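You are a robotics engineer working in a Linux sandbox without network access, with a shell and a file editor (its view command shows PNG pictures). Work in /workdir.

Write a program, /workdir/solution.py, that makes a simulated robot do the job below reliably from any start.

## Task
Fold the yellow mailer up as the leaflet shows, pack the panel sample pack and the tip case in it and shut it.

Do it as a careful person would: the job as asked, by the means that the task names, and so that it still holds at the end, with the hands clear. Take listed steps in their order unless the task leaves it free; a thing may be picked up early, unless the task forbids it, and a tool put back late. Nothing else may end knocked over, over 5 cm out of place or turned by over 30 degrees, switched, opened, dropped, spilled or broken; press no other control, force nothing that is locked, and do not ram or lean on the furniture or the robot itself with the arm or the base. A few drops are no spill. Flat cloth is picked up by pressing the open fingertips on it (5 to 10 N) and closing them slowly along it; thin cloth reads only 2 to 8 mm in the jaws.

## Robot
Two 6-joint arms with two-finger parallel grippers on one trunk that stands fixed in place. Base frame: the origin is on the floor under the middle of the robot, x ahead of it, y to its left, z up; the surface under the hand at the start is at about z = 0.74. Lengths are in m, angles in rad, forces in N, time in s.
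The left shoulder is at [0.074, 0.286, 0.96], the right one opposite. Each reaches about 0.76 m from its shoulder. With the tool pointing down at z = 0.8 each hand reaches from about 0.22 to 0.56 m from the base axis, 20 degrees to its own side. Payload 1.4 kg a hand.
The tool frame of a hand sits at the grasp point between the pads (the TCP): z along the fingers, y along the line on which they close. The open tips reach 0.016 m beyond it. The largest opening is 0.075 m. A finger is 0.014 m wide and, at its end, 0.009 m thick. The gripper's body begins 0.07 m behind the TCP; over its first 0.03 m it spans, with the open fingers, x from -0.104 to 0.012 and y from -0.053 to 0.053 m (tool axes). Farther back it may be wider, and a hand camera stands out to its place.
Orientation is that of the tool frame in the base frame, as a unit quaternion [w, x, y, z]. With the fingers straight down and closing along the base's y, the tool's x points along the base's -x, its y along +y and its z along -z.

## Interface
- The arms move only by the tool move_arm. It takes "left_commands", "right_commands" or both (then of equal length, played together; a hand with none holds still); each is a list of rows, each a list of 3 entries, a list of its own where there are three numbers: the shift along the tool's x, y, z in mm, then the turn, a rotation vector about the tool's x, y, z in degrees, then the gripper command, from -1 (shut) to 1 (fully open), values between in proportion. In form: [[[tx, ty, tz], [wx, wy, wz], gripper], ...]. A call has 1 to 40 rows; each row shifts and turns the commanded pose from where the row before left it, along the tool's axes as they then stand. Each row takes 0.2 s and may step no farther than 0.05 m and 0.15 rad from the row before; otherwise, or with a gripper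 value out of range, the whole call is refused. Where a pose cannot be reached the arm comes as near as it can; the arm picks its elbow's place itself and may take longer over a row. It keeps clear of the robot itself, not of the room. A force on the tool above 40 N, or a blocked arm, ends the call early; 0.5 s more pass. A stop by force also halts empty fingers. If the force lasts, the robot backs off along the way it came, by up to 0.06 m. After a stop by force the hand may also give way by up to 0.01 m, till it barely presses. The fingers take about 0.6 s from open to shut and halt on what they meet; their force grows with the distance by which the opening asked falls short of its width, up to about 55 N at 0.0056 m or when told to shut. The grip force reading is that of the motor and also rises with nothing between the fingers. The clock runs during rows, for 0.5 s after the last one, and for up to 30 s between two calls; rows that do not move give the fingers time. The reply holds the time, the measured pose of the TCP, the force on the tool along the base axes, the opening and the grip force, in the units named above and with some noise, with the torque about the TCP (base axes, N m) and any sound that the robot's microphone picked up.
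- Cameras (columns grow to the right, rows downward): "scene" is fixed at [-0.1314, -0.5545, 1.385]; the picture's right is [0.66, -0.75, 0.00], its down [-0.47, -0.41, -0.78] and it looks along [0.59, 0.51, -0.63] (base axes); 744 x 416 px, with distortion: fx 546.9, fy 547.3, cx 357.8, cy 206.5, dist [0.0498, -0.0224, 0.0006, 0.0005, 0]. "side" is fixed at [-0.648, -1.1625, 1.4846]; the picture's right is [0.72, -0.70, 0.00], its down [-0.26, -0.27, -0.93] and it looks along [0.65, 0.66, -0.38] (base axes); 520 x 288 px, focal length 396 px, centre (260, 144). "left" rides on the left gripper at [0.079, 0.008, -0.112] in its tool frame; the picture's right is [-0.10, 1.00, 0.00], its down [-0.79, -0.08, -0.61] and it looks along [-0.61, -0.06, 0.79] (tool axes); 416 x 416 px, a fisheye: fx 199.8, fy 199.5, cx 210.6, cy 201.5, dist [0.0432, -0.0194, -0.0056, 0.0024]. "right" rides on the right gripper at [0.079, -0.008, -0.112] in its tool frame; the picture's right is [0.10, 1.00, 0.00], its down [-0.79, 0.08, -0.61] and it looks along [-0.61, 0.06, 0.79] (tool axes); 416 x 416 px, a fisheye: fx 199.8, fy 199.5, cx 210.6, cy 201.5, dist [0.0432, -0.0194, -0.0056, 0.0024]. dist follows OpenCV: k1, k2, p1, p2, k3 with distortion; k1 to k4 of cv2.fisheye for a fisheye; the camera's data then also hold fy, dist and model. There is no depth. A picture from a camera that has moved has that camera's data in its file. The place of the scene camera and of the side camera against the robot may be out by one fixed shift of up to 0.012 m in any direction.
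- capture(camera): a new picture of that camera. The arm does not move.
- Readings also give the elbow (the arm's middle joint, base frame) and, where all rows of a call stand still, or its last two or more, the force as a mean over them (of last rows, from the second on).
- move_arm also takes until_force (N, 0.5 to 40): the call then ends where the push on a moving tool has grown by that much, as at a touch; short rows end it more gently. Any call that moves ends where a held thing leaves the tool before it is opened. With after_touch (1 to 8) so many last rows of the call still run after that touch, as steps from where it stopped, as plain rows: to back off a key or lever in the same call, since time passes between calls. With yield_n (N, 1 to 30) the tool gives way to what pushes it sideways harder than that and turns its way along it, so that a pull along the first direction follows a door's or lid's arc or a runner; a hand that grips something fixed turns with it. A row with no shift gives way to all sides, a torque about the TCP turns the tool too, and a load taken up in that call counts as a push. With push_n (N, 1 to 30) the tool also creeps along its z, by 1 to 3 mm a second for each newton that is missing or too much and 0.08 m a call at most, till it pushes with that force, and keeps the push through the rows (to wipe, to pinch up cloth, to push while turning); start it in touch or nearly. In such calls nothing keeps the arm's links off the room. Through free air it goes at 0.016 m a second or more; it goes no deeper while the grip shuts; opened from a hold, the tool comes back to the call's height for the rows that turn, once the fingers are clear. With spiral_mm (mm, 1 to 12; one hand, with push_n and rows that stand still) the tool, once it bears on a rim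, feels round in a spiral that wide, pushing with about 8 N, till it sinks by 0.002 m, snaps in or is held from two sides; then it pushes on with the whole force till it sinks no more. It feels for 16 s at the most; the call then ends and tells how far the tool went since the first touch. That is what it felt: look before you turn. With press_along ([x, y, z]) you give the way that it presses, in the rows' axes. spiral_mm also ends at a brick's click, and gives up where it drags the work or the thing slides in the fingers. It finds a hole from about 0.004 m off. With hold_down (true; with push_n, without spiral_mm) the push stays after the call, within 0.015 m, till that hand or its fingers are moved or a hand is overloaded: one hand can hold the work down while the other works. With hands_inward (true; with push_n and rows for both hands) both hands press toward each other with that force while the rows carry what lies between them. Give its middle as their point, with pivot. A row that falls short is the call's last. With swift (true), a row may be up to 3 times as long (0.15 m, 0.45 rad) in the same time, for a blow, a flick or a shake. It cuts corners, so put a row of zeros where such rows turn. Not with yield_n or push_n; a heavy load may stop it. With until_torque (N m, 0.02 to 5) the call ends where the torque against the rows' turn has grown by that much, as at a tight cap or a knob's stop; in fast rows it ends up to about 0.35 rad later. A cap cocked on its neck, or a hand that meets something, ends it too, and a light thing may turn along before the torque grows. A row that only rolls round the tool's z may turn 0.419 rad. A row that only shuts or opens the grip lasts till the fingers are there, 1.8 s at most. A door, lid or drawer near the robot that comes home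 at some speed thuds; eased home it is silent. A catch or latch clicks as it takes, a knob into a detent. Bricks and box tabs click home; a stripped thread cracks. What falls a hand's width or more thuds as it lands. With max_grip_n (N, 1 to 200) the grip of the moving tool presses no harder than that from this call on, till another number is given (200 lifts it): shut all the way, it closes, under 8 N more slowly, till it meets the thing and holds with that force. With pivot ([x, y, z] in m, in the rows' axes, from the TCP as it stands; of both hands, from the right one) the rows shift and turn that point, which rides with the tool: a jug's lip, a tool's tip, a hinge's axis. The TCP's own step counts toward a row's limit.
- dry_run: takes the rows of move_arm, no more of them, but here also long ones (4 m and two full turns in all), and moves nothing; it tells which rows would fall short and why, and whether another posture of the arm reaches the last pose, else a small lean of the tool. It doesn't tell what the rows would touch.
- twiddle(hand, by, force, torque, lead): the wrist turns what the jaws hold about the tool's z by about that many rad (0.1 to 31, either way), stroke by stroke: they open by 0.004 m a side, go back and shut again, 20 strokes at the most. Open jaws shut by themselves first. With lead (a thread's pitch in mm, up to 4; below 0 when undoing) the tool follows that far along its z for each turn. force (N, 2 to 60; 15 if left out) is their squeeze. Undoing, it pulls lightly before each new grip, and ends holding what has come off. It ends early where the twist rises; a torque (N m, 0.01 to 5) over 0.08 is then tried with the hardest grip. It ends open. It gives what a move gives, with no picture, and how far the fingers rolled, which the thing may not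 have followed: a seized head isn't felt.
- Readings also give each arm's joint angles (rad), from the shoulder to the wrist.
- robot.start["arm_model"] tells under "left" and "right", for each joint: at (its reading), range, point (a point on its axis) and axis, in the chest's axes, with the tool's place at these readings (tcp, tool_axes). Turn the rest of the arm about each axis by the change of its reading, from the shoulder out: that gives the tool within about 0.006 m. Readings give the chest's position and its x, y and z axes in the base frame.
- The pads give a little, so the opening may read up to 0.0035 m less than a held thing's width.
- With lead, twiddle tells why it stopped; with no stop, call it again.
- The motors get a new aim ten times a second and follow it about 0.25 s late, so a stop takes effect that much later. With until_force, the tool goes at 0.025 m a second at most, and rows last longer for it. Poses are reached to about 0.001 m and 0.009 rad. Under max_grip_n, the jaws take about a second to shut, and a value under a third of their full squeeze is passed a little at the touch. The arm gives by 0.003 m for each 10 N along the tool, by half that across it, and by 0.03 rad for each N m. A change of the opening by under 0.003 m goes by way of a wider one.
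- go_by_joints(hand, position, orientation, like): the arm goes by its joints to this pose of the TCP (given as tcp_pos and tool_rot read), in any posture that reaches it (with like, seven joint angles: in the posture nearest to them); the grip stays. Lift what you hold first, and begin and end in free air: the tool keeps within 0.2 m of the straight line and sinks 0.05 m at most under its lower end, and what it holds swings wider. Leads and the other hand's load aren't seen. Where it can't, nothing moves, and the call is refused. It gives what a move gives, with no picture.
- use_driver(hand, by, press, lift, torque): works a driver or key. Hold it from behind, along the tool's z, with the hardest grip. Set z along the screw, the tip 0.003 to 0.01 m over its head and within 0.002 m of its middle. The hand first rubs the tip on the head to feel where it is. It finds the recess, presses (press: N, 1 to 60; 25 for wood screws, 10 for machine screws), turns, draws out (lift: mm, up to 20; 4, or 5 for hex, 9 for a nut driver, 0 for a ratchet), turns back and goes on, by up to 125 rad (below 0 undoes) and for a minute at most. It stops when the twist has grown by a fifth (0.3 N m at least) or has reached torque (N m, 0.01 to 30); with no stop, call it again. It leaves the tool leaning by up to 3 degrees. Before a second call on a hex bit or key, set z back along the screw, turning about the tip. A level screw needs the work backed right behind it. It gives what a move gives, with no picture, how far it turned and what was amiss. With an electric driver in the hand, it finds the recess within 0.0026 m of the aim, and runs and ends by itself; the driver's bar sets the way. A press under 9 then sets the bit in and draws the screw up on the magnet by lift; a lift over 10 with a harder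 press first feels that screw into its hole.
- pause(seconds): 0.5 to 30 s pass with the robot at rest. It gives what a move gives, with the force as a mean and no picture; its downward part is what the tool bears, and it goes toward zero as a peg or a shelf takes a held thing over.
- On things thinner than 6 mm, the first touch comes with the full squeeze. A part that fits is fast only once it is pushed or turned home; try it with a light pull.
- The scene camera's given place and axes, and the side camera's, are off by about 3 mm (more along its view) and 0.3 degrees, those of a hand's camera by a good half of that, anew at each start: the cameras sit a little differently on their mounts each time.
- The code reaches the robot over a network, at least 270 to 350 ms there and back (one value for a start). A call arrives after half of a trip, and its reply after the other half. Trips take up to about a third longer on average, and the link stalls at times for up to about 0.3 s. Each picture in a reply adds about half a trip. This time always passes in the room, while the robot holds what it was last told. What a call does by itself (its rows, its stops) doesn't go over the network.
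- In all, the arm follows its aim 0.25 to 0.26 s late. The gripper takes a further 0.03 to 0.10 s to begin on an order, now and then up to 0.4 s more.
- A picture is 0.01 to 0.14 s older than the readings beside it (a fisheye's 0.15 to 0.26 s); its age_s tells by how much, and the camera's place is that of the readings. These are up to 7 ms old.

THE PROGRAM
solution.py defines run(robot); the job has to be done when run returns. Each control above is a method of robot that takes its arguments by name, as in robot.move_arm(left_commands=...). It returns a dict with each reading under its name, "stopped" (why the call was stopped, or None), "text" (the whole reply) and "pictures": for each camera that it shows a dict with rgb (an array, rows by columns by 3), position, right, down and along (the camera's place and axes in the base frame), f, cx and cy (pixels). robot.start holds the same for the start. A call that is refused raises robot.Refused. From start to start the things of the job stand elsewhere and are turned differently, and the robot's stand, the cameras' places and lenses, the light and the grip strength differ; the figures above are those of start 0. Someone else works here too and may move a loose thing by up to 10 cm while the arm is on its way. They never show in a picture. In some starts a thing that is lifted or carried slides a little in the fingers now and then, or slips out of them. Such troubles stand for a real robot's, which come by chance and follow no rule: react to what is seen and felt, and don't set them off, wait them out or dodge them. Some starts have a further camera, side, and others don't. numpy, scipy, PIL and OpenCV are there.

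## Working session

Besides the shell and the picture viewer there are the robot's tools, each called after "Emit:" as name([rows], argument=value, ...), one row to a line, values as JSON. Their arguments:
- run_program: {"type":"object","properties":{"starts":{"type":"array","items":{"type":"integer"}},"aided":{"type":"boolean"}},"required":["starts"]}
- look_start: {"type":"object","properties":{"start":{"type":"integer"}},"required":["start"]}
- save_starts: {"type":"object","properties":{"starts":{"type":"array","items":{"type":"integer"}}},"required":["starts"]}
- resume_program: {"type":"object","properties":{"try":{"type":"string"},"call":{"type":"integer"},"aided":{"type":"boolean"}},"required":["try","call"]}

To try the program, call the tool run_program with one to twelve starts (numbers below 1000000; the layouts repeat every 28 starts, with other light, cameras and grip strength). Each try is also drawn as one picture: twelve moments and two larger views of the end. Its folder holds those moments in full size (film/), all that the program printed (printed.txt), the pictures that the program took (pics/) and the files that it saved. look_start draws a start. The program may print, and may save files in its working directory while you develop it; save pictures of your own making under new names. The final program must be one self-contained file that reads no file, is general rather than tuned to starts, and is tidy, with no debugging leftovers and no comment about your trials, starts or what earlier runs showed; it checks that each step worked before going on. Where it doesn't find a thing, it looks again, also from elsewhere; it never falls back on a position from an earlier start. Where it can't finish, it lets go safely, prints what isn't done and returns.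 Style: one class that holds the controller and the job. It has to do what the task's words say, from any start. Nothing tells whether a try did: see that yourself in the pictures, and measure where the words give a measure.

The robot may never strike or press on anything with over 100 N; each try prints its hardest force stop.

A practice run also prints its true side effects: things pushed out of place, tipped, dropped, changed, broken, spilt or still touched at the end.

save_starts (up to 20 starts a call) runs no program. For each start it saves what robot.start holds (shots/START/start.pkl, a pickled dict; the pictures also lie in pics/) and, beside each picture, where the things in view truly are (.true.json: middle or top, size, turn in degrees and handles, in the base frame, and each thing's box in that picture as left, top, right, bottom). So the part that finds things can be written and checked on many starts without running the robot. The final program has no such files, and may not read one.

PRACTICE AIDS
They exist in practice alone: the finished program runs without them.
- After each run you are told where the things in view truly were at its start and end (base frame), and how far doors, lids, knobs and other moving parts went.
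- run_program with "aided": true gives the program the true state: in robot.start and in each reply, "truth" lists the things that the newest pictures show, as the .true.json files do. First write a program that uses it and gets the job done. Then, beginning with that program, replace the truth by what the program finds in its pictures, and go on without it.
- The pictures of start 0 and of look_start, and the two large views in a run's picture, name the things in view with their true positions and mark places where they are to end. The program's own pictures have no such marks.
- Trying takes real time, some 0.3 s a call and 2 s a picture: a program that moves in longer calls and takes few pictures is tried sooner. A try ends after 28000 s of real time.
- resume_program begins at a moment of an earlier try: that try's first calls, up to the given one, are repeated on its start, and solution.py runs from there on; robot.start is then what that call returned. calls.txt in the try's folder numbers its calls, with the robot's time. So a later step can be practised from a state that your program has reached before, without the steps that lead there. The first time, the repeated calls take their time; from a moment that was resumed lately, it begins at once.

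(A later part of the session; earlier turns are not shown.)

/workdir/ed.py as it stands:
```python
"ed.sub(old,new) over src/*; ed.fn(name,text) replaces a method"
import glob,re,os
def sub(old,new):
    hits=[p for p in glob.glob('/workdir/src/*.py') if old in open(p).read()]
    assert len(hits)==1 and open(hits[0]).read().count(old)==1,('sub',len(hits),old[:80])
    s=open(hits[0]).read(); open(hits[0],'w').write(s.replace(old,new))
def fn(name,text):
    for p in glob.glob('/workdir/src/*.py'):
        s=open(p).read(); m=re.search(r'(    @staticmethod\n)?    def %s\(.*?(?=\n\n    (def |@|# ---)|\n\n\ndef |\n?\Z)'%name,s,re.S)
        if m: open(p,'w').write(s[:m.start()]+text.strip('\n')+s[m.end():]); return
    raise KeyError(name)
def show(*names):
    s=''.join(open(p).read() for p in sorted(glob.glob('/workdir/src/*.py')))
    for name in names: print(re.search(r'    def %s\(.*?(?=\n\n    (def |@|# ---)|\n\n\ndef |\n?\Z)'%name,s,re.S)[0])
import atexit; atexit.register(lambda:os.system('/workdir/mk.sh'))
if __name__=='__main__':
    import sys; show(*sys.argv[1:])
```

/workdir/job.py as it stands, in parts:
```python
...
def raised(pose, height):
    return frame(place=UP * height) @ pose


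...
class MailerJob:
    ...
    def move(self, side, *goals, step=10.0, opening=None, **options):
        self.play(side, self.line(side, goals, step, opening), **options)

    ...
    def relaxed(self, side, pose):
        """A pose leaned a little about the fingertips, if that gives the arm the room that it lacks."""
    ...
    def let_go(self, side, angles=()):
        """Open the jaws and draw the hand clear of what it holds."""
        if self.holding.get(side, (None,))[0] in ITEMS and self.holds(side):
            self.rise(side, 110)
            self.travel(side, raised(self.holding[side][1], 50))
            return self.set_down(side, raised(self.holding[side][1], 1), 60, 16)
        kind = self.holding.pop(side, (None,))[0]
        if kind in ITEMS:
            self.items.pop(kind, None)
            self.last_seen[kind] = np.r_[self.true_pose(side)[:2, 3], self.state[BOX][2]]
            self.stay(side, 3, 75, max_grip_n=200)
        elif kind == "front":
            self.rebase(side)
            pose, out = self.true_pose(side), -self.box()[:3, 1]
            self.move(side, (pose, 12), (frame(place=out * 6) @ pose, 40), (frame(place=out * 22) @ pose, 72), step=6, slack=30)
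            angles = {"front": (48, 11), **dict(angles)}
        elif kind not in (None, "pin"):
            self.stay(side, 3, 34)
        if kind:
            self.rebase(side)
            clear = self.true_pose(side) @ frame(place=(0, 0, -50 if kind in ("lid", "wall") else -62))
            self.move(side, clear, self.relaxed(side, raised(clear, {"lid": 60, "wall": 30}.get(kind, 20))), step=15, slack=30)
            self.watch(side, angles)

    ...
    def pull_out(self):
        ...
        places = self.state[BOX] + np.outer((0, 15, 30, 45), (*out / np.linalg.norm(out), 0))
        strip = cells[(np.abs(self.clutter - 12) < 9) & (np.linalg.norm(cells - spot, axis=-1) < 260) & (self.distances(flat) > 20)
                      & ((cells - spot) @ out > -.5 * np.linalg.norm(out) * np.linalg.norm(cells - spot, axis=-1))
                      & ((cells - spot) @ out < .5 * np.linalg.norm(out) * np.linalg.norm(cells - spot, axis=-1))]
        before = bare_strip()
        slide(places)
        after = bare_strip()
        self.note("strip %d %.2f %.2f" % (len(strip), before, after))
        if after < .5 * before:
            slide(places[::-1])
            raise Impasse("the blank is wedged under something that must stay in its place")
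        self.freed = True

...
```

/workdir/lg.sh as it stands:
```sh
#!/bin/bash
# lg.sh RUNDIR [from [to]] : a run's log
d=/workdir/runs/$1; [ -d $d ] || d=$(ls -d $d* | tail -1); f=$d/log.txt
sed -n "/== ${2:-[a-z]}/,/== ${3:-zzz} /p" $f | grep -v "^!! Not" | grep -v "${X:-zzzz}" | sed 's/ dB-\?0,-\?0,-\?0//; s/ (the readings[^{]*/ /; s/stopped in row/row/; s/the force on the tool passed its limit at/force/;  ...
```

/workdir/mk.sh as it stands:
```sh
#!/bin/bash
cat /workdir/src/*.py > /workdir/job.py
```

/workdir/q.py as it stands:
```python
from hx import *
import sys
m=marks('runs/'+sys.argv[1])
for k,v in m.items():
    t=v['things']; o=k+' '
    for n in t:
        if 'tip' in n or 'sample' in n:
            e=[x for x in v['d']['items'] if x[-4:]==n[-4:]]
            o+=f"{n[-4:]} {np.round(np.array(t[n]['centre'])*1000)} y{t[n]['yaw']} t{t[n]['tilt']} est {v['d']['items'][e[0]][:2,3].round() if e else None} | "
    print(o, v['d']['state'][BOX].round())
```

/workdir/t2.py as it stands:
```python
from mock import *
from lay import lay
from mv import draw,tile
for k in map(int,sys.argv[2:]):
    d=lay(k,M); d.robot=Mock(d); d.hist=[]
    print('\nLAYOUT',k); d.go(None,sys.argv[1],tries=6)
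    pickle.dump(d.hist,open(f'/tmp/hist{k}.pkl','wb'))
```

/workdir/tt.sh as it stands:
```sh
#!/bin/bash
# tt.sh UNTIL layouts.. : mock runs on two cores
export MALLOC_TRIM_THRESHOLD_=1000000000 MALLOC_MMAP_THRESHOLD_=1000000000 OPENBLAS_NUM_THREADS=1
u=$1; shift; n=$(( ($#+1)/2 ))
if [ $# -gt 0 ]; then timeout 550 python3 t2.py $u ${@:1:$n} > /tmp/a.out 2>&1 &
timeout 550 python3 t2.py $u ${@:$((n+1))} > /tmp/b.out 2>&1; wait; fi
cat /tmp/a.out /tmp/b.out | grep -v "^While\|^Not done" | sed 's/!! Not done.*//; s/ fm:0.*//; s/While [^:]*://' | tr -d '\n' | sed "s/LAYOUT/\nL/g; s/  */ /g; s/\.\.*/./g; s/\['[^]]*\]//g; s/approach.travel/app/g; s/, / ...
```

View /workdir/runs/093_start31/film.png

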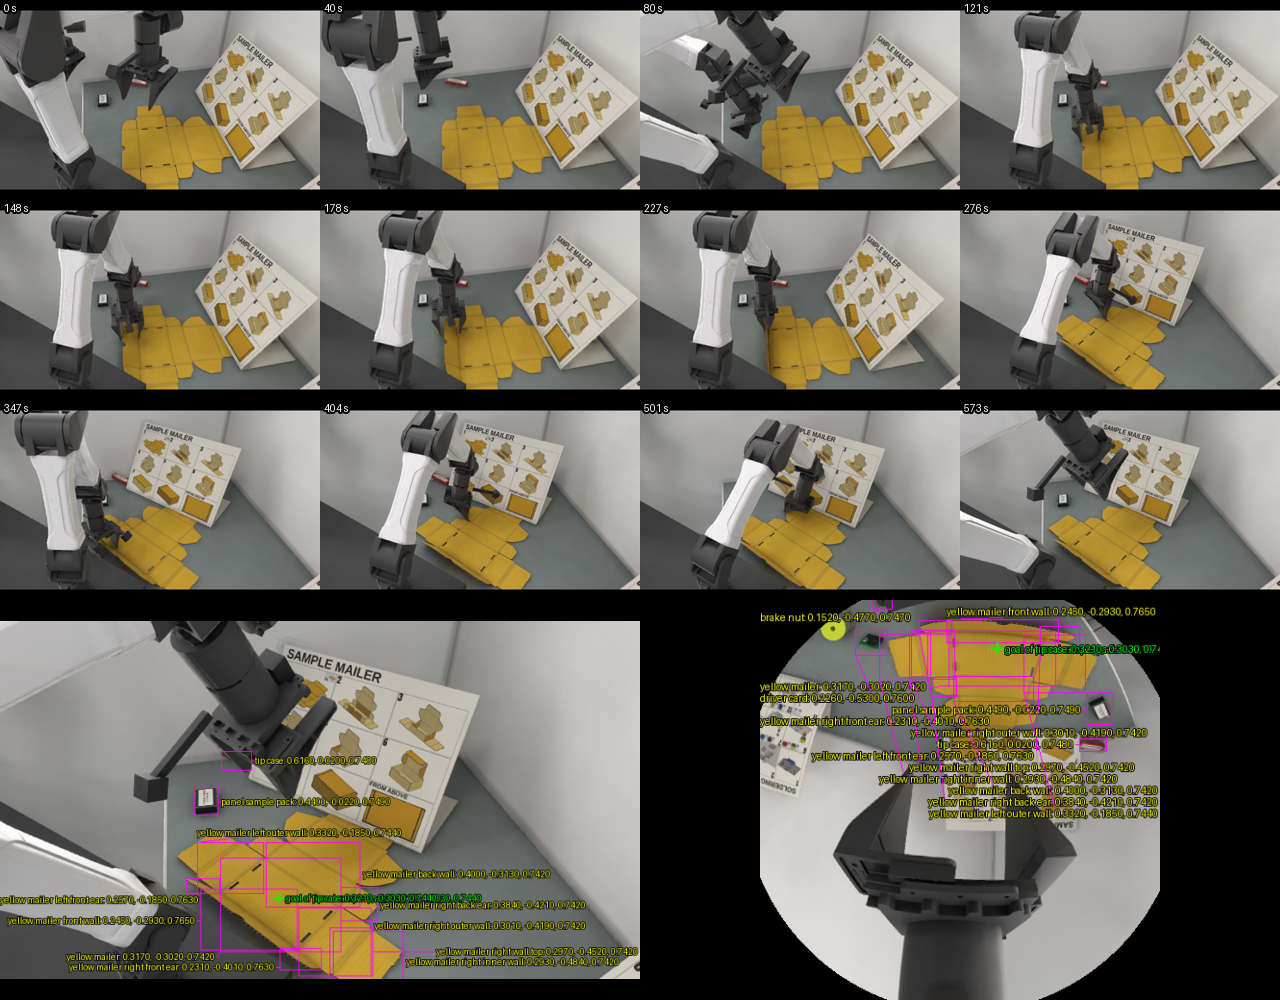

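```bash
cd /workdir && export W=170 X='see#'; ./lg.sh 093_start36 ptc ftf | head -40; ./lg.sh 093_start36 flw sl;  ./lg.sh 093_start54 ftf flw | grep -v "^t[246]"; ./lg.sh 093_start30 ftf flw | grep -v "^t[246]"; python3 q.py 093_start36 | grep -E "^(psp|frw)" | cut -c1-170
```

```text
== ptc call 390 t 898 w 1154
room pack 23 [ 401. -210.  744.  276.] #390 dB-2,-3,-0 
picked w25.2 g28 #401 248,-226,7 ln6,2 F2,2,3 dB-3,-1,-0 t+=91
down w24.9 g28 #408 2,24,15 ln-5,-17 F3,-7,17 dB-3,-2,0 lid=-2
packed [-0. 28.] #413 
== psp call 413 t 947 w 1194
room pack 24 [ 400. -208.  744.  275.] #413 
picked w43.0 g28 #420 265,-118,6 ln3,-18 F-1,-2,1 
down w43.0 g27 #427 6,-15,20 ln18,0 F3,-4,10 
  STOP#428 row 1 (right hand): force 40 N {pack/set_down [6, -13, 21] bend1.81 own67 room55 arm370}
!! row 1 (right hand): force 40 N 
== psp2 call 433 t 990 w 1227
== frw call 433 t 990 w 1227
wall w8.6 g58 #440 -85,-7,35 ln0,-33 F-4,-2,0 
placed w8.6 g59 #443 -86,-7,35 ln0,-34 F4,4,4 
room wing 24 [ 386. -171.  744.  246.] #443 
wing90 w47.9 g0 #448 83,70,102 ln52,2 F6,1,1 dB-1,-4,-1 w+=12 B=91 lid=9
pinched w1.2 g0 #452 53,65,105 ln55,5 F0,3,-1 dB-1,-5,-1 w+=6 lid=1
 end #456 w+=9 lid=6
== frw2 call 456 t 1039 w 1286
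room wing 34 [ 375. -171.  744.  242.] #456 
wing90 w47.4 g0 #461 79,34,106 ln54,-7 F3,0,1 w+=100
pinched w4.8 g31 #465 57,43,106 ln55,-7 F2,4,0 dB-4,-1,0 w+=172
 end #469 w+=100 lid=-0
== ftf call 469 t 1066 w 1321
== flw call 511 t 1142 w 1417
lack 12 #512 
wall w8.7 g58 #517 -85,-15,39 ln0,-47 F-1,-2,2 lid=-1 i-=89
placed w8.7 g58 #520 -87,-16,39 ln-1,-47 F-2,0,1 
room last wing 14 [ 395. -234.  744.  286.] #520 
  SHORT#522 left  row 4: meet the robot's body; short by 0.01 m and 0.0 {park/let_go [-88, -45, 66] bend0.53 own-13 room190 arm55}
  SHORT#523 left  row 1: meet the robot's body; short by 0.019 m and 0.035 {park/let_go [-88, -45, 66] bend0.53 own-13 room190 arm55}
  SHORT#524 left  row 1: meet the robot's body; short by 0.028 m and 0.07 {park/let_go [-88, -45, 66] bend0.53 own-13 room190 arm55}
  SHORT#525 left  row 1: meet the robot's body; short by 0.039 m and 0.105 {park/let_go [-88, -45, 66] bend0.53 own-13 room190 arm55}
!! the left arm fell short.
  SHORT#526 left  row 1: meet the robot's body; short by 0.012 m and 0.0 {recover/let_go [-88, -46, 66] bend0.53 own-14 room190 arm54}
  SHORT#527 left  row 1: meet the robot's body; short by 0.025 m and 0.0 {recover/let_go [-87, -46, 67] bend0.52 own-14 room190 arm55}
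  SHORT#528 left  row 1: meet the robot's body; short by 0.036 m and 0.0 {recover/let_go [-87, -46, 67] bend0.52 own-14 room190 arm55}
== flw2 call 531 t 1185 w 1451
room last wing 15 [ 394. -234.  744.  286.] #531 
wall w9.0 g58 #536 87,-15,39 ln-1,-47 F0,0,4 w+=97 i+=90
wing90 w47.6 g0 #541 -80,44,102 ln-66,-5 F-6,0,2 dB-3,-2,1 w-=94
pinched w4.9 g36 #545 -55,47,99 ln-66,-1 F-3,-1,0 w-=172
 end #549 w-=100
== sl call 549 t 1225 w 1497
== ftf call 590 t 1362 w 1617
placed w8.6 g53 #595 -87,-8,36 ln1,-33 F-8,-2,0 dB-4,-1,0 
room tuck 17 [ 366. -195.  742.  -83.] #595 dB-4,-1,0 
lack 16 #598 dB-3,-1,0 t-=91
lid w2.2 g53 #605 -62,60,112 ln-66,3 F-2,-2,1 
t78 miss12 lead[ -0. -44.  -9.] w0.1 g41 #626 0,16,186 ln14,-25 F2,10,8 dB-4,-31,-9 tuck=37
t95 miss20 lead[ -2. -44. -11.] w0.1 g41 #631 -1,13,178 ln13,-32 F4,10,5 dB-6,-38,-11 
reached 80 #632 dB-6,-38,-11 
 end #638 tuck=19
== ftf2 call 638 t 1450 w 1732
lack 11 #639 
wall w8.4 g54 #644 -84,-8,35 ln0,-33 F-3,-2,2 i-=89
placed w8.4 g52 #646 -86,-9,36 ln0,-33 F-6,-2,2 dB-2,-3,-0 
room tuck 18 [ 369. -203.  742.  -84.] #646 dB-2,-3,-0 
lid w2.2 g53 #656 -63,57,111 ln-66,0 F0,0,0 
t78 miss2 lead[ -1. -29.  -8.] w0.1 g41 #674 -2,10,179 ln15,-19 F3,5,11 dB-2,-17,-5 tuck=68
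t95 miss2 lead[ -1. -19.  -6.] w0.1 g40 #678 -2,10,164 ln15,-21 F0,5,3 dB-1,-18,-5 tuck=100
t107 miss2 lead[ -1. -16.  -5.] w0.1 g41 #682 -2,12,157 ln15,-24 F0,4,4 dB-1,-19,-4 tuck=114
reached 107 #683 dB-1,-18,-4 
 end #689 tuck=66
== flw call 689 t 1544 w 1840
== ftf call 616 t 1437 w 1650
placed w8.6 g56 #621 -86,-8,36 ln1,-33 F-4,-2,1 dB-3,2,1 
room tuck 16 [ 368. -201.  742.  -85.] #621 dB-3,2,1 
lack 14 #624 
lid w2.3 g56 #632 -63,65,109 ln-66,9 F-2,-2,0 t-=87 lid=-3
t78 miss12 lead[ -2. -44.  -9.] w0.0 g41 #652 -2,30,189 ln14,-26 F2,11,7 dB-6,-32,-9 tuck=42
t95 miss21 lead[  0. -44. -10.] w0.0 g41 #657 -3,22,181 ln14,-32 F0,14,2 dB-8,-50,-12 tilt2 
reached 76 #658 dB-8,-51,-12 tilt2 
 end #664 w-=0 tuck=20
== ftf2 call 664 t 1527 w 1762
lack 16 #665 
nudged w0.0 g41 #673 52,-13,13 ln-1,8 F0,-6,4 dB-3,62,9 t+=92
wall w8.5 g56 #684 -84,-14,41 ln0,-47 F1,-1,0 i-=94 lid=-1
placed w8.5 g56 #687 -87,-17,43 ln1,-47 F3,2,0 dB-3,-4,0 
room tuck 16 [ 385. -272.  742. -100.] #687 dB-3,-4,0 
lack 12 #690 
  SHORT#693 left  row 2: the arm is stretched; short by 0.004 m and 0.035 {fold_tuck/grip_lid [-117, 71, 167] bend0.29 own-0 room11 arm266}
  SHORT#694 left  row 1: the arm is stretched; short by 0.005 m and 0.017 {fold_tuck/grip_lid [-114, 71, 168] bend0.29 own-1 room12 arm264}
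lid w2.2 g56 #698 -66,64,105 ln-66,7 F-4,-7,0 dB-3,-3,1 lid=-4
t78 miss4 lead[  2. -23.  -6.] w0.4 g42 #713 1,36,183 ln16,-17 F0,7,4 dB-2,-13,-2 tuck=69
t95 miss4 lead[  2. -25. -10.] w0.4 g41 #718 0,32,171 ln17,-23 F1,5,10 dB-2,-13,-2 tuck=90
t107 miss1 lead[  2. -21. -10.] w0.4 g42 #722 -1,27,160 ln16,-26 F0,5,4 dB-2,-14,-2 tuck=112
reached 106 #723 dB-2,-14,-2 
 end #729 lid=1 tuck=66
== flw call 729 t 1650 w 1885
psp pack [ 313. -478.  749.] y16.0 t0 est [ 307. -478.] | case [ 431. -206.  751.] y-84.0 t0 est [ 428. -205.] |  [ 400. -208.  744.  275.]
psp2 pack [ 389. -213.  752.] y95.0 t0 est [ 386. -212.] | case [ 437. -204.  751.] y-82.0 t0 est [ 428. -205.] |  [ 397. -207.  744.  275.]
frw pack [ 389. -213.  752.] y95.0 t0 est [ 386. -212.] | case [ 437. -204.  751.] y-82.0 t0 est [ 428. -205.] |  [ 397. -207.  744.  275.]
frw2 pack [ 366. -170.  752.] y61.0 t0 est [ 386. -212.] | case [ 410. -189.  752.] y-115.0 t0 est [ 428. -205.] |  [ 375. -171.  744.  242.]
```

```bash
cd /workdir && cat > e_.py <<'E'
from ed import *
sub('''            self.move(side, clear, self.relaxed(side, raised(clear, {"lid": 60, "wall": 30}.get(kind, 20))), step=15, slack=30)
''','''            above = self.relaxed(side, raised(clear, {"lid": 60, "wall": 30}.get(kind, 20)))
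            self.move(side, *[clear] * (kind != "wall"), above, step=15, slack=30)
''')
sub("if after < .5 * before:","if after < .75 * before:")
E
python3 e_.py; W=300 ./tt.sh sl 8 2; cp -r src old/src_094
```

```text
L 8.rfw2 .c+ c+ .c+ .c- .c- .c+ .c- .c- .c- .c+ .
L 2. nudge 1 box [202. -48.] -108 -108rfw2 nudge 1 box [144. -55.] -108 -4rfw3 nudge 1 box [131. -98.] -4 95rfw4 rfw5 .c+ c+ .c+ .c- c- c- .c+ .<lack 12>.<lack 13>.c- .c- .c+ .c+ .
```

Emit:
run_program(starts=[28,29,33,34,38,40,41,42,44,45,47,50], aided=true)

```text
start 28: the program ran to its end; ended at 1686 s after 727 calls; force stops 2, the hardest at 40 N; side effects: none; picture: runs/094_start28/film.png
truly, at the start (base frame, m): yellow mailer middle [0.332, -0.103, 0.741], turned 138.0 degrees; panel sample pack middle [0.489, 0.055, 0.749], turned 29.0 degrees; yellow mailer inside top [0.329, -0.106, 0.743], turned 138.0 degrees; tip case middle [0.597, -0.129, 0.748], turned 121.0 degrees; yellow mailer left back ear middle [0.358, -0.236, 0.741], turned to 0.0 degrees (shut 90.0, open 0.0); yellow mailer right front ear middle [0.307, 0.031, 0.741], turned to -0.0 degrees (shut 90.0, open 0.0); yellow mailer back wall middle [0.276, -0.165, 0.741], turned to -0.0 degrees (shut 90.0, open 0.0); yellow mailer left lid wing middle [0.294, -0.292, 0.741], turned to 0.0 degrees (shut 90.0, open 0.0); yellow mailer left outer wall middle [0.42, -0.182, 0.741], turned to -0.0 degrees (shut 90.0, open 0.0); yellow mailer left wall top middle [0.444, -0.204, 0.741], turned to 0.0 degrees (shut 90.0, open 0.0); yellow mailer lid middle [0.221, -0.226, 0.741], turned to -0.0 degrees (shut 90.0, open 0.0); yellow mailer right outer wall middle [0.245, -0.024, 0.741], turned to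 -0.0 degrees (shut 90.0, open 0.0); yellow mailer right wall top middle [0.22, -0.002, 0.741], turned to -0.0 degrees (shut 90.0, open 0.0); yellow mailer left inner wall middle [0.468, -0.225, 0.741], turned to 0.0 degrees (shut 90.0, open 0.0); yellow mailer front wall middle [0.388, -0.041, 0.741], turned to 0.0 degrees (shut 90.0, open 0.0); yellow mailer right inner wall middle [0.196, 0.02, 0.741], turned to -0.0 degrees (shut 90.0, open 0.0)
truly, at the end (base frame, m): yellow mailer middle [0.407, -0.155, 0.741], turned -87.0 degrees; panel sample pack middle [0.392, -0.16, 0.752], turned -87.0 degrees; yellow mailer inside top [0.411, -0.155, 0.743], turned -87.0 degrees; tip case middle [0.445, -0.152, 0.751], turned 93.0 degrees; driver card middle [0.191, -0.424, 0.76], turned -130.0 degrees; yellow mailer right wall top middle [0.411, -0.24, 0.8], turned to 91.1 degrees (shut 90.0, open 0.0); yellow mailer right front ear middle [0.378, -0.241, 0.772], turned to 89.4 degrees (shut 90.0, open 0.0); brake nut middle [0.117, -0.371, 0.747], turned -135.0 degrees; yellow mailer right outer wall middle [0.411, -0.243, 0.771], turned to 89.5 degrees (shut 90.0, open 0.0); yellow mailer right lid wing middle [0.415, -0.228, 0.777], turned to 98.7 degrees (shut 90.0, open 0.0); yellow mailer right inner wall middle [0.411, -0.236, 0.771], turned to 88.2 degrees (shut 90.0, open 0.0); wire spool middle [0.124, -0.477, 0.757], turned -135.0 degrees; yellow mailer front wall middle [0.35, -0.158, 0.771], turned to 85.2 degrees (shut 90.0, open 0.0); yellow mailer tuck flap middle [0.357, -0.157, 0.77], turned to 84.3 degrees (shut 90.0, open 0.0); yellow mailer lid middle [0.411, -0.155, 0.798], turned to 94.8 degrees (shut 90.0, open 0.0); yellow mailer right back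 ear middle [0.442, -0.238, 0.771], turned to 89.4 degrees (shut 90.0, open 0.0)
truly, parts that move: yellow mailer left back ear turns from 90 (shut) to 0 (open) degrees: 0 at the start, 0 to 0 on the way, 0 at the end; yellow mailer right front ear turns from 90 (shut) to 0 (open) degrees: -0 at the start, -0 to -0 on the way, 0 at the end; yellow mailer back wall turns from 90 (shut) to 0 (open) degrees: -0 at the start, -0 to -0 on the way, -0 at the end; yellow mailer left lid wing turns from 90 (shut) to 0 (open) degrees: 0 at the start, 0 to 0 on the way, 0 at the end; yellow mailer left outer wall turns from 90 (shut) to 0 (open) degrees: -0 at the start, -0 to -0 on the way, 0 at the end; yellow mailer left wall top turns from 90 (shut) to 0 (open) degrees: 0 at the start, 0 to 0 on the way, -0 at the end; yellow mailer lid turns from 90 (shut) to 0 (open) degrees: -0 at the start, -0 to -0 on the way, -0 at the end; yellow mailer right outer wall turns from 90 (shut) to 0 (open) degrees: -0 at the start, -0 to -0 on the way, 0 at the end
While raising the front wall: stopped in row 1 (right hand): the force on the tool passed 
While folding the left back ear: the left arm fell short.
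While folding the left back ear: the left arm fell short.
While folding the left back ear: the left arm fell short.
While folding the left back ear: the left arm fell short.
While packing the sample pack: stopped in row 26 (right hand): the held thing left the too
The mailer is folded, packed and shut.
 fm:1 rfw:4 fb:0 fbw:1 ffw:1 flbe:5 flfe:1 frbe:1 frfe:1 rrw:1 rlw:1 ptc:1 psp:2 frw:1 ftf:1 flw:1 sl:1

start 29: the program ran to its end; ended at 1396 s after 596 calls; force stops 0; side effects: none; picture: runs/094_start29/film.png
truly, at the start (base frame, m): yellow mailer middle [0.287, -0.122, 0.741], turned -132.0 degrees; panel sample pack middle [0.623, -0.005, 0.749], turned -141.0 degrees; yellow mailer inside top [0.29, -0.125, 0.743], turned -132.0 degrees; tip case middle [0.505, -0.025, 0.748], turned 100.0 degrees; yellow mailer back wall middle [0.349, -0.179, 0.741], turned to -0.0 degrees (shut 90.0, open 0.0); yellow mailer right back ear middle [0.275, -0.258, 0.741], turned to 0.0 degrees (shut 90.0, open 0.0); yellow mailer lid middle [0.41, -0.234, 0.741], turned to -0.0 degrees (shut 90.0, open 0.0); yellow mailer left front ear middle [0.299, 0.013, 0.741], turned to -0.0 degrees (shut 90.0, open 0.0); yellow mailer right lid wing middle [0.344, -0.307, 0.741], turned to 0.0 degrees (shut 90.0, open 0.0); yellow mailer left inner wall middle [0.41, 0.013, 0.741], turned to 0.0 degrees (shut 90.0, open 0.0); yellow mailer left wall top middle [0.388, -0.011, 0.741], turned to 0.0 degrees (shut 90.0, open 0.0); yellow mailer right outer wall middle [0.208, -0.21, 0.741], turned to -0.0 degrees (shut 90.0, open 0.0); yellow mailer left outer wall middle [0.366, -0.035, 0.741], turned to -0.0 degrees (shut 90.0, open 0.0); yellow mailer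 right wall top middle [0.186, -0.234, 0.741], turned to 0.0 degrees (shut 90.0, open 0.0); yellow mailer tuck flap middle [0.468, -0.286, 0.741], turned to -0.0 degrees (shut 90.0, open 0.0); yellow mailer left back ear middle [0.421, -0.097, 0.741], turned to 0.0 degrees (shut 90.0, open 0.0)
truly, at the end (base frame, m): yellow mailer middle [0.428, -0.135, 0.741], turned -90.0 degrees; panel sample pack middle [0.411, -0.138, 0.752], turned -90.0 degrees; yellow mailer inside top [0.432, -0.135, 0.743], turned -90.0 degrees; tip case middle [0.466, -0.138, 0.751], turned -90.0 degrees; driver card middle [0.191, -0.424, 0.76], turned -130.0 degrees; yellow mailer right wall top middle [0.429, -0.22, 0.801], turned to 89.5 degrees (shut 90.0, open 0.0); brake nut middle [0.117, -0.371, 0.747], turned -135.0 degrees; yellow mailer right front ear middle [0.396, -0.22, 0.772], turned to 89.4 degrees (shut 90.0, open 0.0); yellow mailer right outer wall middle [0.429, -0.223, 0.771], turned to 89.5 degrees (shut 90.0, open 0.0); wire spool middle [0.124, -0.477, 0.757], turned -135.0 degrees; yellow mailer right inner wall middle [0.429, -0.216, 0.772], turned to 89.8 degrees (shut 90.0, open 0.0); yellow mailer right lid wing middle [0.433, -0.208, 0.777], turned to 98.9 degrees (shut 90.0, open 0.0); yellow mailer front wall middle [0.371, -0.135, 0.771], turned to 84.2 degrees (shut 90.0, open 0.0); yellow mailer right back ear middle [0.46, -0.22, 0.771], turned to 89.4 degrees (shut 90.0, open 0.0); yellow mailer tuck flap middle [0.379, -0.135, 0.77], turned to 84.0 degrees (shut 90.0, open 0.0); yellow mailer lid middle [0.432, -0.135, 0.798], turned to 95.0 degrees (shut 90.0, open 0.0)
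truly, parts that move: yellow mailer back wall turns from 90 (shut) to 0 (open) degrees: -0 at the start, -0 to -0 on the way, -0 at the end; yellow mailer right back ear turns from 90 (shut) to 0 (open) degrees: 0 at the start, 0 to 0 on the way, 0 at the end; yellow mailer lid turns from 90 (shut) to 0 (open) degrees: -0 at the start, -0 to -0 on the way, -0 at the end; yellow mailer left front ear turns from 90 (shut) to 0 (open) degrees: -0 at the start, -0 to -0 on the way, 0 at the end; yellow mailer right lid wing turns from 90 (shut) to 0 (open) degrees: 0 at the start, 0 to 0 on the way, 0 at the end; yellow mailer left inner wall turns from 90 (shut) to 0 (open) degrees: 0 at the start, 0 to 0 on the way, 0 at the end; yellow mailer left wall top turns from 90 (shut) to 0 (open) degrees: 0 at the start, 0 to 0 on the way, 0 at the end; yellow mailer right outer wall turns from 90 (shut) to 0 (open) degrees: -0 at the start, -0 to -0 on the way, 0 at the end
While folding the back wall: the sample pack is not in the right hand.
The mailer is folded, packed and shut.
 fm:1 rfw:3 fb:0 fbw:2 ffw:1 flbe:1 flfe:1 frbe:1 frfe:1 rrw:1 rlw:1 ptc:1 psp:1 frw:1 ftf:1 flw:1 sl:1

start 33: the program ran to its end; ended at 1282 s after 575 calls; force stops 1, the hardest at 45 N; side effects: none; picture: runs/094_start33/film.png
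truly, at the start (base frame, m): yellow mailer middle [0.462, -0.11, 0.741], turned -165.0 degrees; panel sample pack middle [0.52, 0.07, 0.749], turned 154.0 degrees; yellow mailer inside top [0.463, -0.114, 0.743], turned -165.0 degrees; tip case middle [0.578, 0.113, 0.748], turned 145.0 degrees; yellow mailer right inner wall middle [0.286, -0.159, 0.741], turned to 0.0 degrees (shut 90.0, open 0.0); yellow mailer right wall top middle [0.317, -0.15, 0.741], turned to 0.0 degrees (shut 90.0, open 0.0); yellow mailer right outer wall middle [0.348, -0.141, 0.741], turned to -0.0 degrees (shut 90.0, open 0.0); yellow mailer right back ear middle [0.379, -0.218, 0.741], turned to 0.0 degrees (shut 90.0, open 0.0); yellow mailer right front ear middle [0.335, -0.06, 0.741], turned to -0.0 degrees (shut 90.0, open 0.0); yellow mailer right lid wing middle [0.411, -0.296, 0.741], turned to 0.0 degrees (shut 90.0, open 0.0); yellow mailer back wall middle [0.484, -0.191, 0.741], turned to -0.0 degrees (shut 90.0, open 0.0); yellow mailer front wall middle [0.44, -0.03, 0.741], turned to 0.0 degrees (shut 90.0, open 0.0); yellow mailer lid middle [0.506, -0.269, 0.741], turned to -0.0 degrees (shut 90.0, open 0.0); brake nut middle [0.152, -0.407, 0.747], turned -135.0 degrees; driver card middle [0.226, -0.46, 0.76], turned -130.0 degrees; yellow mailer tuck flap middle [0.527, -0.345, 0.741], turned to -0.0 degrees (shut 90.0, open 0.0)
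truly, at the end (base frame, m): yellow mailer middle [0.417, -0.173, 0.741], turned -90.0 degrees; panel sample pack middle [0.403, -0.174, 0.752], turned 90.0 degrees; yellow mailer inside top [0.421, -0.173, 0.743], turned -90.0 degrees; tip case middle [0.454, -0.18, 0.751], turned -91.0 degrees; yellow mailer right wall top middle [0.416, -0.258, 0.8], turned to 91.5 degrees (shut 90.0, open 0.0); driver card middle [0.226, -0.46, 0.76], turned -130.0 degrees; brake nut middle [0.152, -0.407, 0.747], turned -135.0 degrees; yellow mailer right front ear middle [0.384, -0.258, 0.771], turned to 89.4 degrees (shut 90.0, open 0.0); yellow mailer right outer wall middle [0.416, -0.261, 0.771], turned to 89.5 degrees (shut 90.0, open 0.0); yellow mailer right inner wall middle [0.416, -0.254, 0.771], turned to 87.9 degrees (shut 90.0, open 0.0); yellow mailer right lid wing middle [0.421, -0.247, 0.777], turned to 98.7 degrees (shut 90.0, open 0.0); wire spool middle [0.159, -0.513, 0.757], turned -135.0 degrees; yellow mailer front wall middle [0.36, -0.172, 0.771], turned to 86.0 degrees (shut 90.0, open 0.0); yellow mailer tuck flap middle [0.367, -0.173, 0.77], turned to 83.3 degrees (shut 90.0, open 0.0); yellow mailer lid middle [0.421, -0.173, 0.798], turned to 95.7 degrees (shut 90.0, open 0.0); brake disc middle [0.057, -0.361, 0.744], turned -135.0 degrees
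truly, parts that move: yellow mailer right inner wall turns from 90 (shut) to 0 (open) degrees: 0 at the start, 0 to 0 on the way, 0 at the end; yellow mailer right wall top turns from 90 (shut) to 0 (open) degrees: 0 at the start, 0 to 0 on the way, -0 at the end; yellow mailer right outer wall turns from 90 (shut) to 0 (open) degrees: -0 at the start, -0 to -0 on the way, 0 at the end; yellow mailer right back ear turns from 90 (shut) to 0 (open) degrees: 0 at the start, 0 to 0 on the way, 0 at the end; yellow mailer right front ear turns from 90 (shut) to 0 (open) degrees: -0 at the start, -0 to -0 on the way, 0 at the end; yellow mailer right lid wing turns from 90 (shut) to 0 (open) degrees: 0 at the start, 0 to 0 on the way, 0 at the end; yellow mailer back wall turns from 90 (shut) to 0 (open) degrees: -0 at the start, -0 to -0 on the way, -0 at the end; yellow mailer front wall turns from 90 (shut) to 0 (open) degrees: 0 at the start, 0 to 0 on the way, 0 at the end
While packing the tip case: stopped in row 1 (left hand): the force on the tool passed its
The mailer is folded, packed and shut.
 fm:1 rfw:3 fb:0 fbw:1 ffw:1 flbe:1 flfe:1 frbe:1 frfe:1 rrw:1 rlw:1 ptc:3 psp:1 frw:1 ftf:1 flw:1 sl:1

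start 34: the program ran to its end; ended at 1484 s after 636 calls; force stops 0; side effects: none; picture: runs/094_start34/film.png
truly, at the start (base frame, m): yellow mailer middle [0.323, -0.022, 0.741], turned -117.0 degrees; panel sample pack middle [0.322, 0.189, 0.749], turned 59.0 degrees; yellow mailer inside top [0.327, -0.024, 0.743], turned -117.0 degrees; tip case middle [0.482, 0.252, 0.748], turned -38.0 degrees; yellow mailer right outer wall middle [0.269, -0.127, 0.741], turned to -0.0 degrees (shut 90.0, open 0.0); yellow mailer right back ear middle [0.346, -0.156, 0.741], turned to 0.0 degrees (shut 90.0, open 0.0); yellow mailer back wall middle [0.397, -0.06, 0.741], turned to -0.0 degrees (shut 90.0, open 0.0); yellow mailer left inner wall middle [0.407, 0.141, 0.741], turned to 0.0 degrees (shut 90.0, open 0.0); yellow mailer right wall top middle [0.254, -0.156, 0.741], turned to 0.0 degrees (shut 90.0, open 0.0); yellow mailer left front ear middle [0.3, 0.112, 0.741], turned to -0.0 degrees (shut 90.0, open 0.0); yellow mailer left wall top middle [0.392, 0.112, 0.741], turned to 0.0 degrees (shut 90.0, open 0.0); yellow mailer right front ear middle [0.2, -0.081, 0.741], turned to -0.0 degrees (shut 90.0, open 0.0); yellow mailer left outer wall middle [0.377, 0.083, 0.741], turned to -0.0 degrees (shut 90.0, open 0.0); yellow mailer right inner wall middle [0.239, -0.185, 0.741], turned to 0.0 degrees (shut 90.0, open 0.0); yellow mailer front wall middle [0.249, 0.016, 0.741], turned to 0.0 degrees (shut 90.0, open 0.0); yellow mailer right lid wing middle [0.425, -0.186, 0.741], turned to 0.0 degrees (shut 90.0, open 0.0)
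truly, at the end (base frame, m): yellow mailer middle [0.41, -0.032, 0.741], turned -87.0 degrees; panel sample pack middle [0.398, -0.038, 0.752], turned 94.0 degrees; yellow mailer inside top [0.414, -0.032, 0.743], turned -87.0 degrees; tip case middle [0.445, -0.031, 0.751], turned -86.0 degrees; feed gear middle [0.23, -0.38, 0.744], turned -90.0 degrees; brake disc middle [0.245, -0.315, 0.744], turned -90.0 degrees; pressure washer middle [0.325, -0.36, 0.744], turned -90.0 degrees; feed gear middle [0.23, -0.44, 0.744], turned -90.0 degrees; brake nut middle [0.345, -0.28, 0.747], turned -90.0 degrees; feed roller middle [0.23, -0.5, 0.745], turned -90.0 degrees; wire spool middle [0.425, -0.35, 0.757], turned -90.0 degrees; driver card middle [0.435, -0.265, 0.76], turned -85.0 degrees; feed roller middle [0.23, -0.56, 0.745], turned -90.0 degrees; yellow mailer right wall top middle [0.414, -0.117, 0.801], turned to 90.2 degrees (shut 90.0, open 0.0); yellow mailer right front ear middle [0.381, -0.118, 0.771], turned to 89.4 degrees (shut 90.0, open 0.0); yellow mailer right outer wall middle [0.414, -0.12, 0.771], turned to 89.5 degrees (shut 90.0, open 0.0)
truly, parts that move: yellow mailer right outer wall turns from 90 (shut) to 0 (open) degrees: -0 at the start, -0 to -0 on the way, 0 at the end; yellow mailer right back ear turns from 90 (shut) to 0 (open) degrees: 0 at the start, 0 to 0 on the way, 0 at the end; yellow mailer back wall turns from 90 (shut) to 0 (open) degrees: -0 at the start, -0 to -0 on the way, -0 at the end; yellow mailer left inner wall turns from 90 (shut) to 0 (open) degrees: 0 at the start, 0 to 0 on the way, -0 at the end; yellow mailer right wall top turns from 90 (shut) to 0 (open) degrees: 0 at the start, 0 to 0 on the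 way, 0 at the end; yellow mailer left front ear turns from 90 (shut) to 0 (open) degrees: -0 at the start, -0 to -0 on the way, 0 at the end; yellow mailer left wall top turns from 90 (shut) to 0 (open) degrees: 0 at the start, 0 to 0 on the way, -0 at the end; yellow mailer right front ear turns from 90 (shut) to 0 (open) degrees: -0 at the start, -0 to -0 on the way, 0 at the end
While folding the tuck flap: the right arm fell short.
While folding the tuck flap: the right arm fell short.
The mailer is folded, packed and shut.
 fm:1 rfw:3 fb:0 fbw:1 ffw:1 flbe:1 flfe:1 frbe:1 frfe:1 rrw:1 rlw:1 ptc:1 psp:1 frw:1 ftf:3 flw:1 sl:1

start 38: the program ran to its end; ended at 1634 s after 704 calls; force stops 0; side effects: none; picture: runs/094_start38/film.png
truly, at the start (base frame, m): yellow mailer middle [0.263, -0.205, 0.741], turned -154.0 degrees; panel sample pack middle [0.421, 0.041, 0.749], turned 19.0 degrees; yellow mailer inside top [0.265, -0.208, 0.743], turned -154.0 degrees; tip case middle [0.571, -0.113, 0.748], turned 89.0 degrees; yellow mailer back wall middle [0.3, -0.28, 0.741], turned to -0.0 degrees (shut 90.0, open 0.0); yellow mailer lid middle [0.336, -0.353, 0.741], turned to -0.0 degrees (shut 90.0, open 0.0); yellow mailer left front ear middle [0.325, -0.083, 0.741], turned to -0.0 degrees (shut 90.0, open 0.0); yellow mailer left back ear middle [0.397, -0.231, 0.741], turned to 0.0 degrees (shut 90.0, open 0.0); yellow mailer left lid wing middle [0.425, -0.31, 0.741], turned to 0.0 degrees (shut 90.0, open 0.0); yellow mailer front wall middle [0.227, -0.13, 0.741], turned to 0.0 degrees (shut 90.0, open 0.0); yellow mailer right back ear middle [0.202, -0.326, 0.741], turned to 0.0 degrees (shut 90.0, open 0.0); yellow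 mailer left outer wall middle [0.369, -0.153, 0.741], turned to -0.0 degrees (shut 90.0, open 0.0); yellow mailer right lid wing middle [0.248, -0.397, 0.741], turned to 0.0 degrees (shut 90.0, open 0.0); yellow mailer tuck flap middle [0.371, -0.424, 0.741], turned to -0.0 degrees (shut 90.0, open 0.0); yellow mailer left wall top middle [0.399, -0.138, 0.741], turned to 0.0 degrees (shut 90.0, open 0.0); yellow mailer right outer wall middle [0.157, -0.257, 0.741], turned to -0.0 degrees (shut 90.0, open 0.0)
truly, at the end (base frame, m): yellow mailer middle [0.403, -0.19, 0.741], turned -90.0 degrees; panel sample pack middle [0.386, -0.192, 0.752], turned -91.0 degrees; yellow mailer inside top [0.407, -0.19, 0.743], turned -90.0 degrees; tip case middle [0.431, -0.195, 0.751], turned -90.0 degrees; yellow mailer right wall top middle [0.402, -0.276, 0.801], turned to 89.6 degrees (shut 90.0, open 0.0); yellow mailer right lid wing middle [0.404, -0.264, 0.777], turned to 98.6 degrees (shut 90.0, open 0.0); yellow mailer right outer wall middle [0.402, -0.279, 0.771], turned to 89.5 degrees (shut 90.0, open 0.0); yellow mailer right inner wall middle [0.402, -0.272, 0.772], turned to 89.7 degrees (shut 90.0, open 0.0); yellow mailer front wall middle [0.349, -0.19, 0.771], turned to 89.9 degrees (shut 90.0, open 0.0); yellow mailer lid middle [0.404, -0.19, 0.798], turned to 92.1 degrees (shut 90.0, open 0.0); yellow mailer tuck flap middle [0.352, -0.19, 0.77], turned to 87.3 degrees (shut 90.0, open 0.0); yellow mailer right back ear middle [0.432, -0.276, 0.769], turned to 89.5 degrees (shut 90.0, open 0.0); driver card middle [0.156, -0.53, 0.76], turned -130.0 degrees; brake nut middle [0.081, -0.477, 0.747], turned -135.0 degrees; yellow mailer left wall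 top middle [0.403, -0.105, 0.801], turned to 88.1 degrees (shut 90.0, open 0.0); yellow mailer back wall middle [0.457, -0.191, 0.771], turned to 90.4 degrees (shut 90.0, open 0.0)
truly, parts that move: yellow mailer back wall turns from 90 (shut) to 0 (open) degrees: -0 at the start, -0 to -0 on the way, -0 at the end; yellow mailer lid turns from 90 (shut) to 0 (open) degrees: -0 at the start, -0 to -0 on the way, -0 at the end; yellow mailer left front ear turns from 90 (shut) to 0 (open) degrees: -0 at the start, -0 to -0 on the way, 0 at the end; yellow mailer left back ear turns from 90 (shut) to 0 (open) degrees: 0 at the start, 0 to 0 on the way, 0 at the end; yellow mailer left lid wing turns from 90 (shut) to 0 (open) degrees: 0 at the start, 0 to 0 on the way, 0 at the end; yellow mailer front wall turns from 90 (shut) to 0 (open) degrees: 0 at the start, 0 to 0 on the way, 0 at the end; yellow mailer right back ear turns from 90 (shut) to 0 (open) degrees: 0 at the start, 0 to 0 on the way, 0 at the end; yellow mailer left outer wall turns from 90 (shut) to 0 (open) degrees: -0 at the start, -0 to -0 on the way, 0 at the end
While folding the back wall: the mailer does not look as it should.
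While folding the right back ear: no place to push at is in reach.
While packing the sample pack: the hand does not get down to the sample pack.
While packing the sample pack: the hand does not get down to the sample pack.
The mailer is folded, packed and shut.
 fm:1 rfw:3 fb:0 fbw:2 ffw:1 flbe:1 flfe:1 frbe:2 frfe:1 rrw:1 rlw:1 ptc:1 psp:4 frw:2 ftf:1 flw:1 sl:1

start 40: the program ran to its end; ended at 1443 s after 642 calls; force stops 1, the hardest at 40 N; side effects: none; picture: runs/094_start40/film.png
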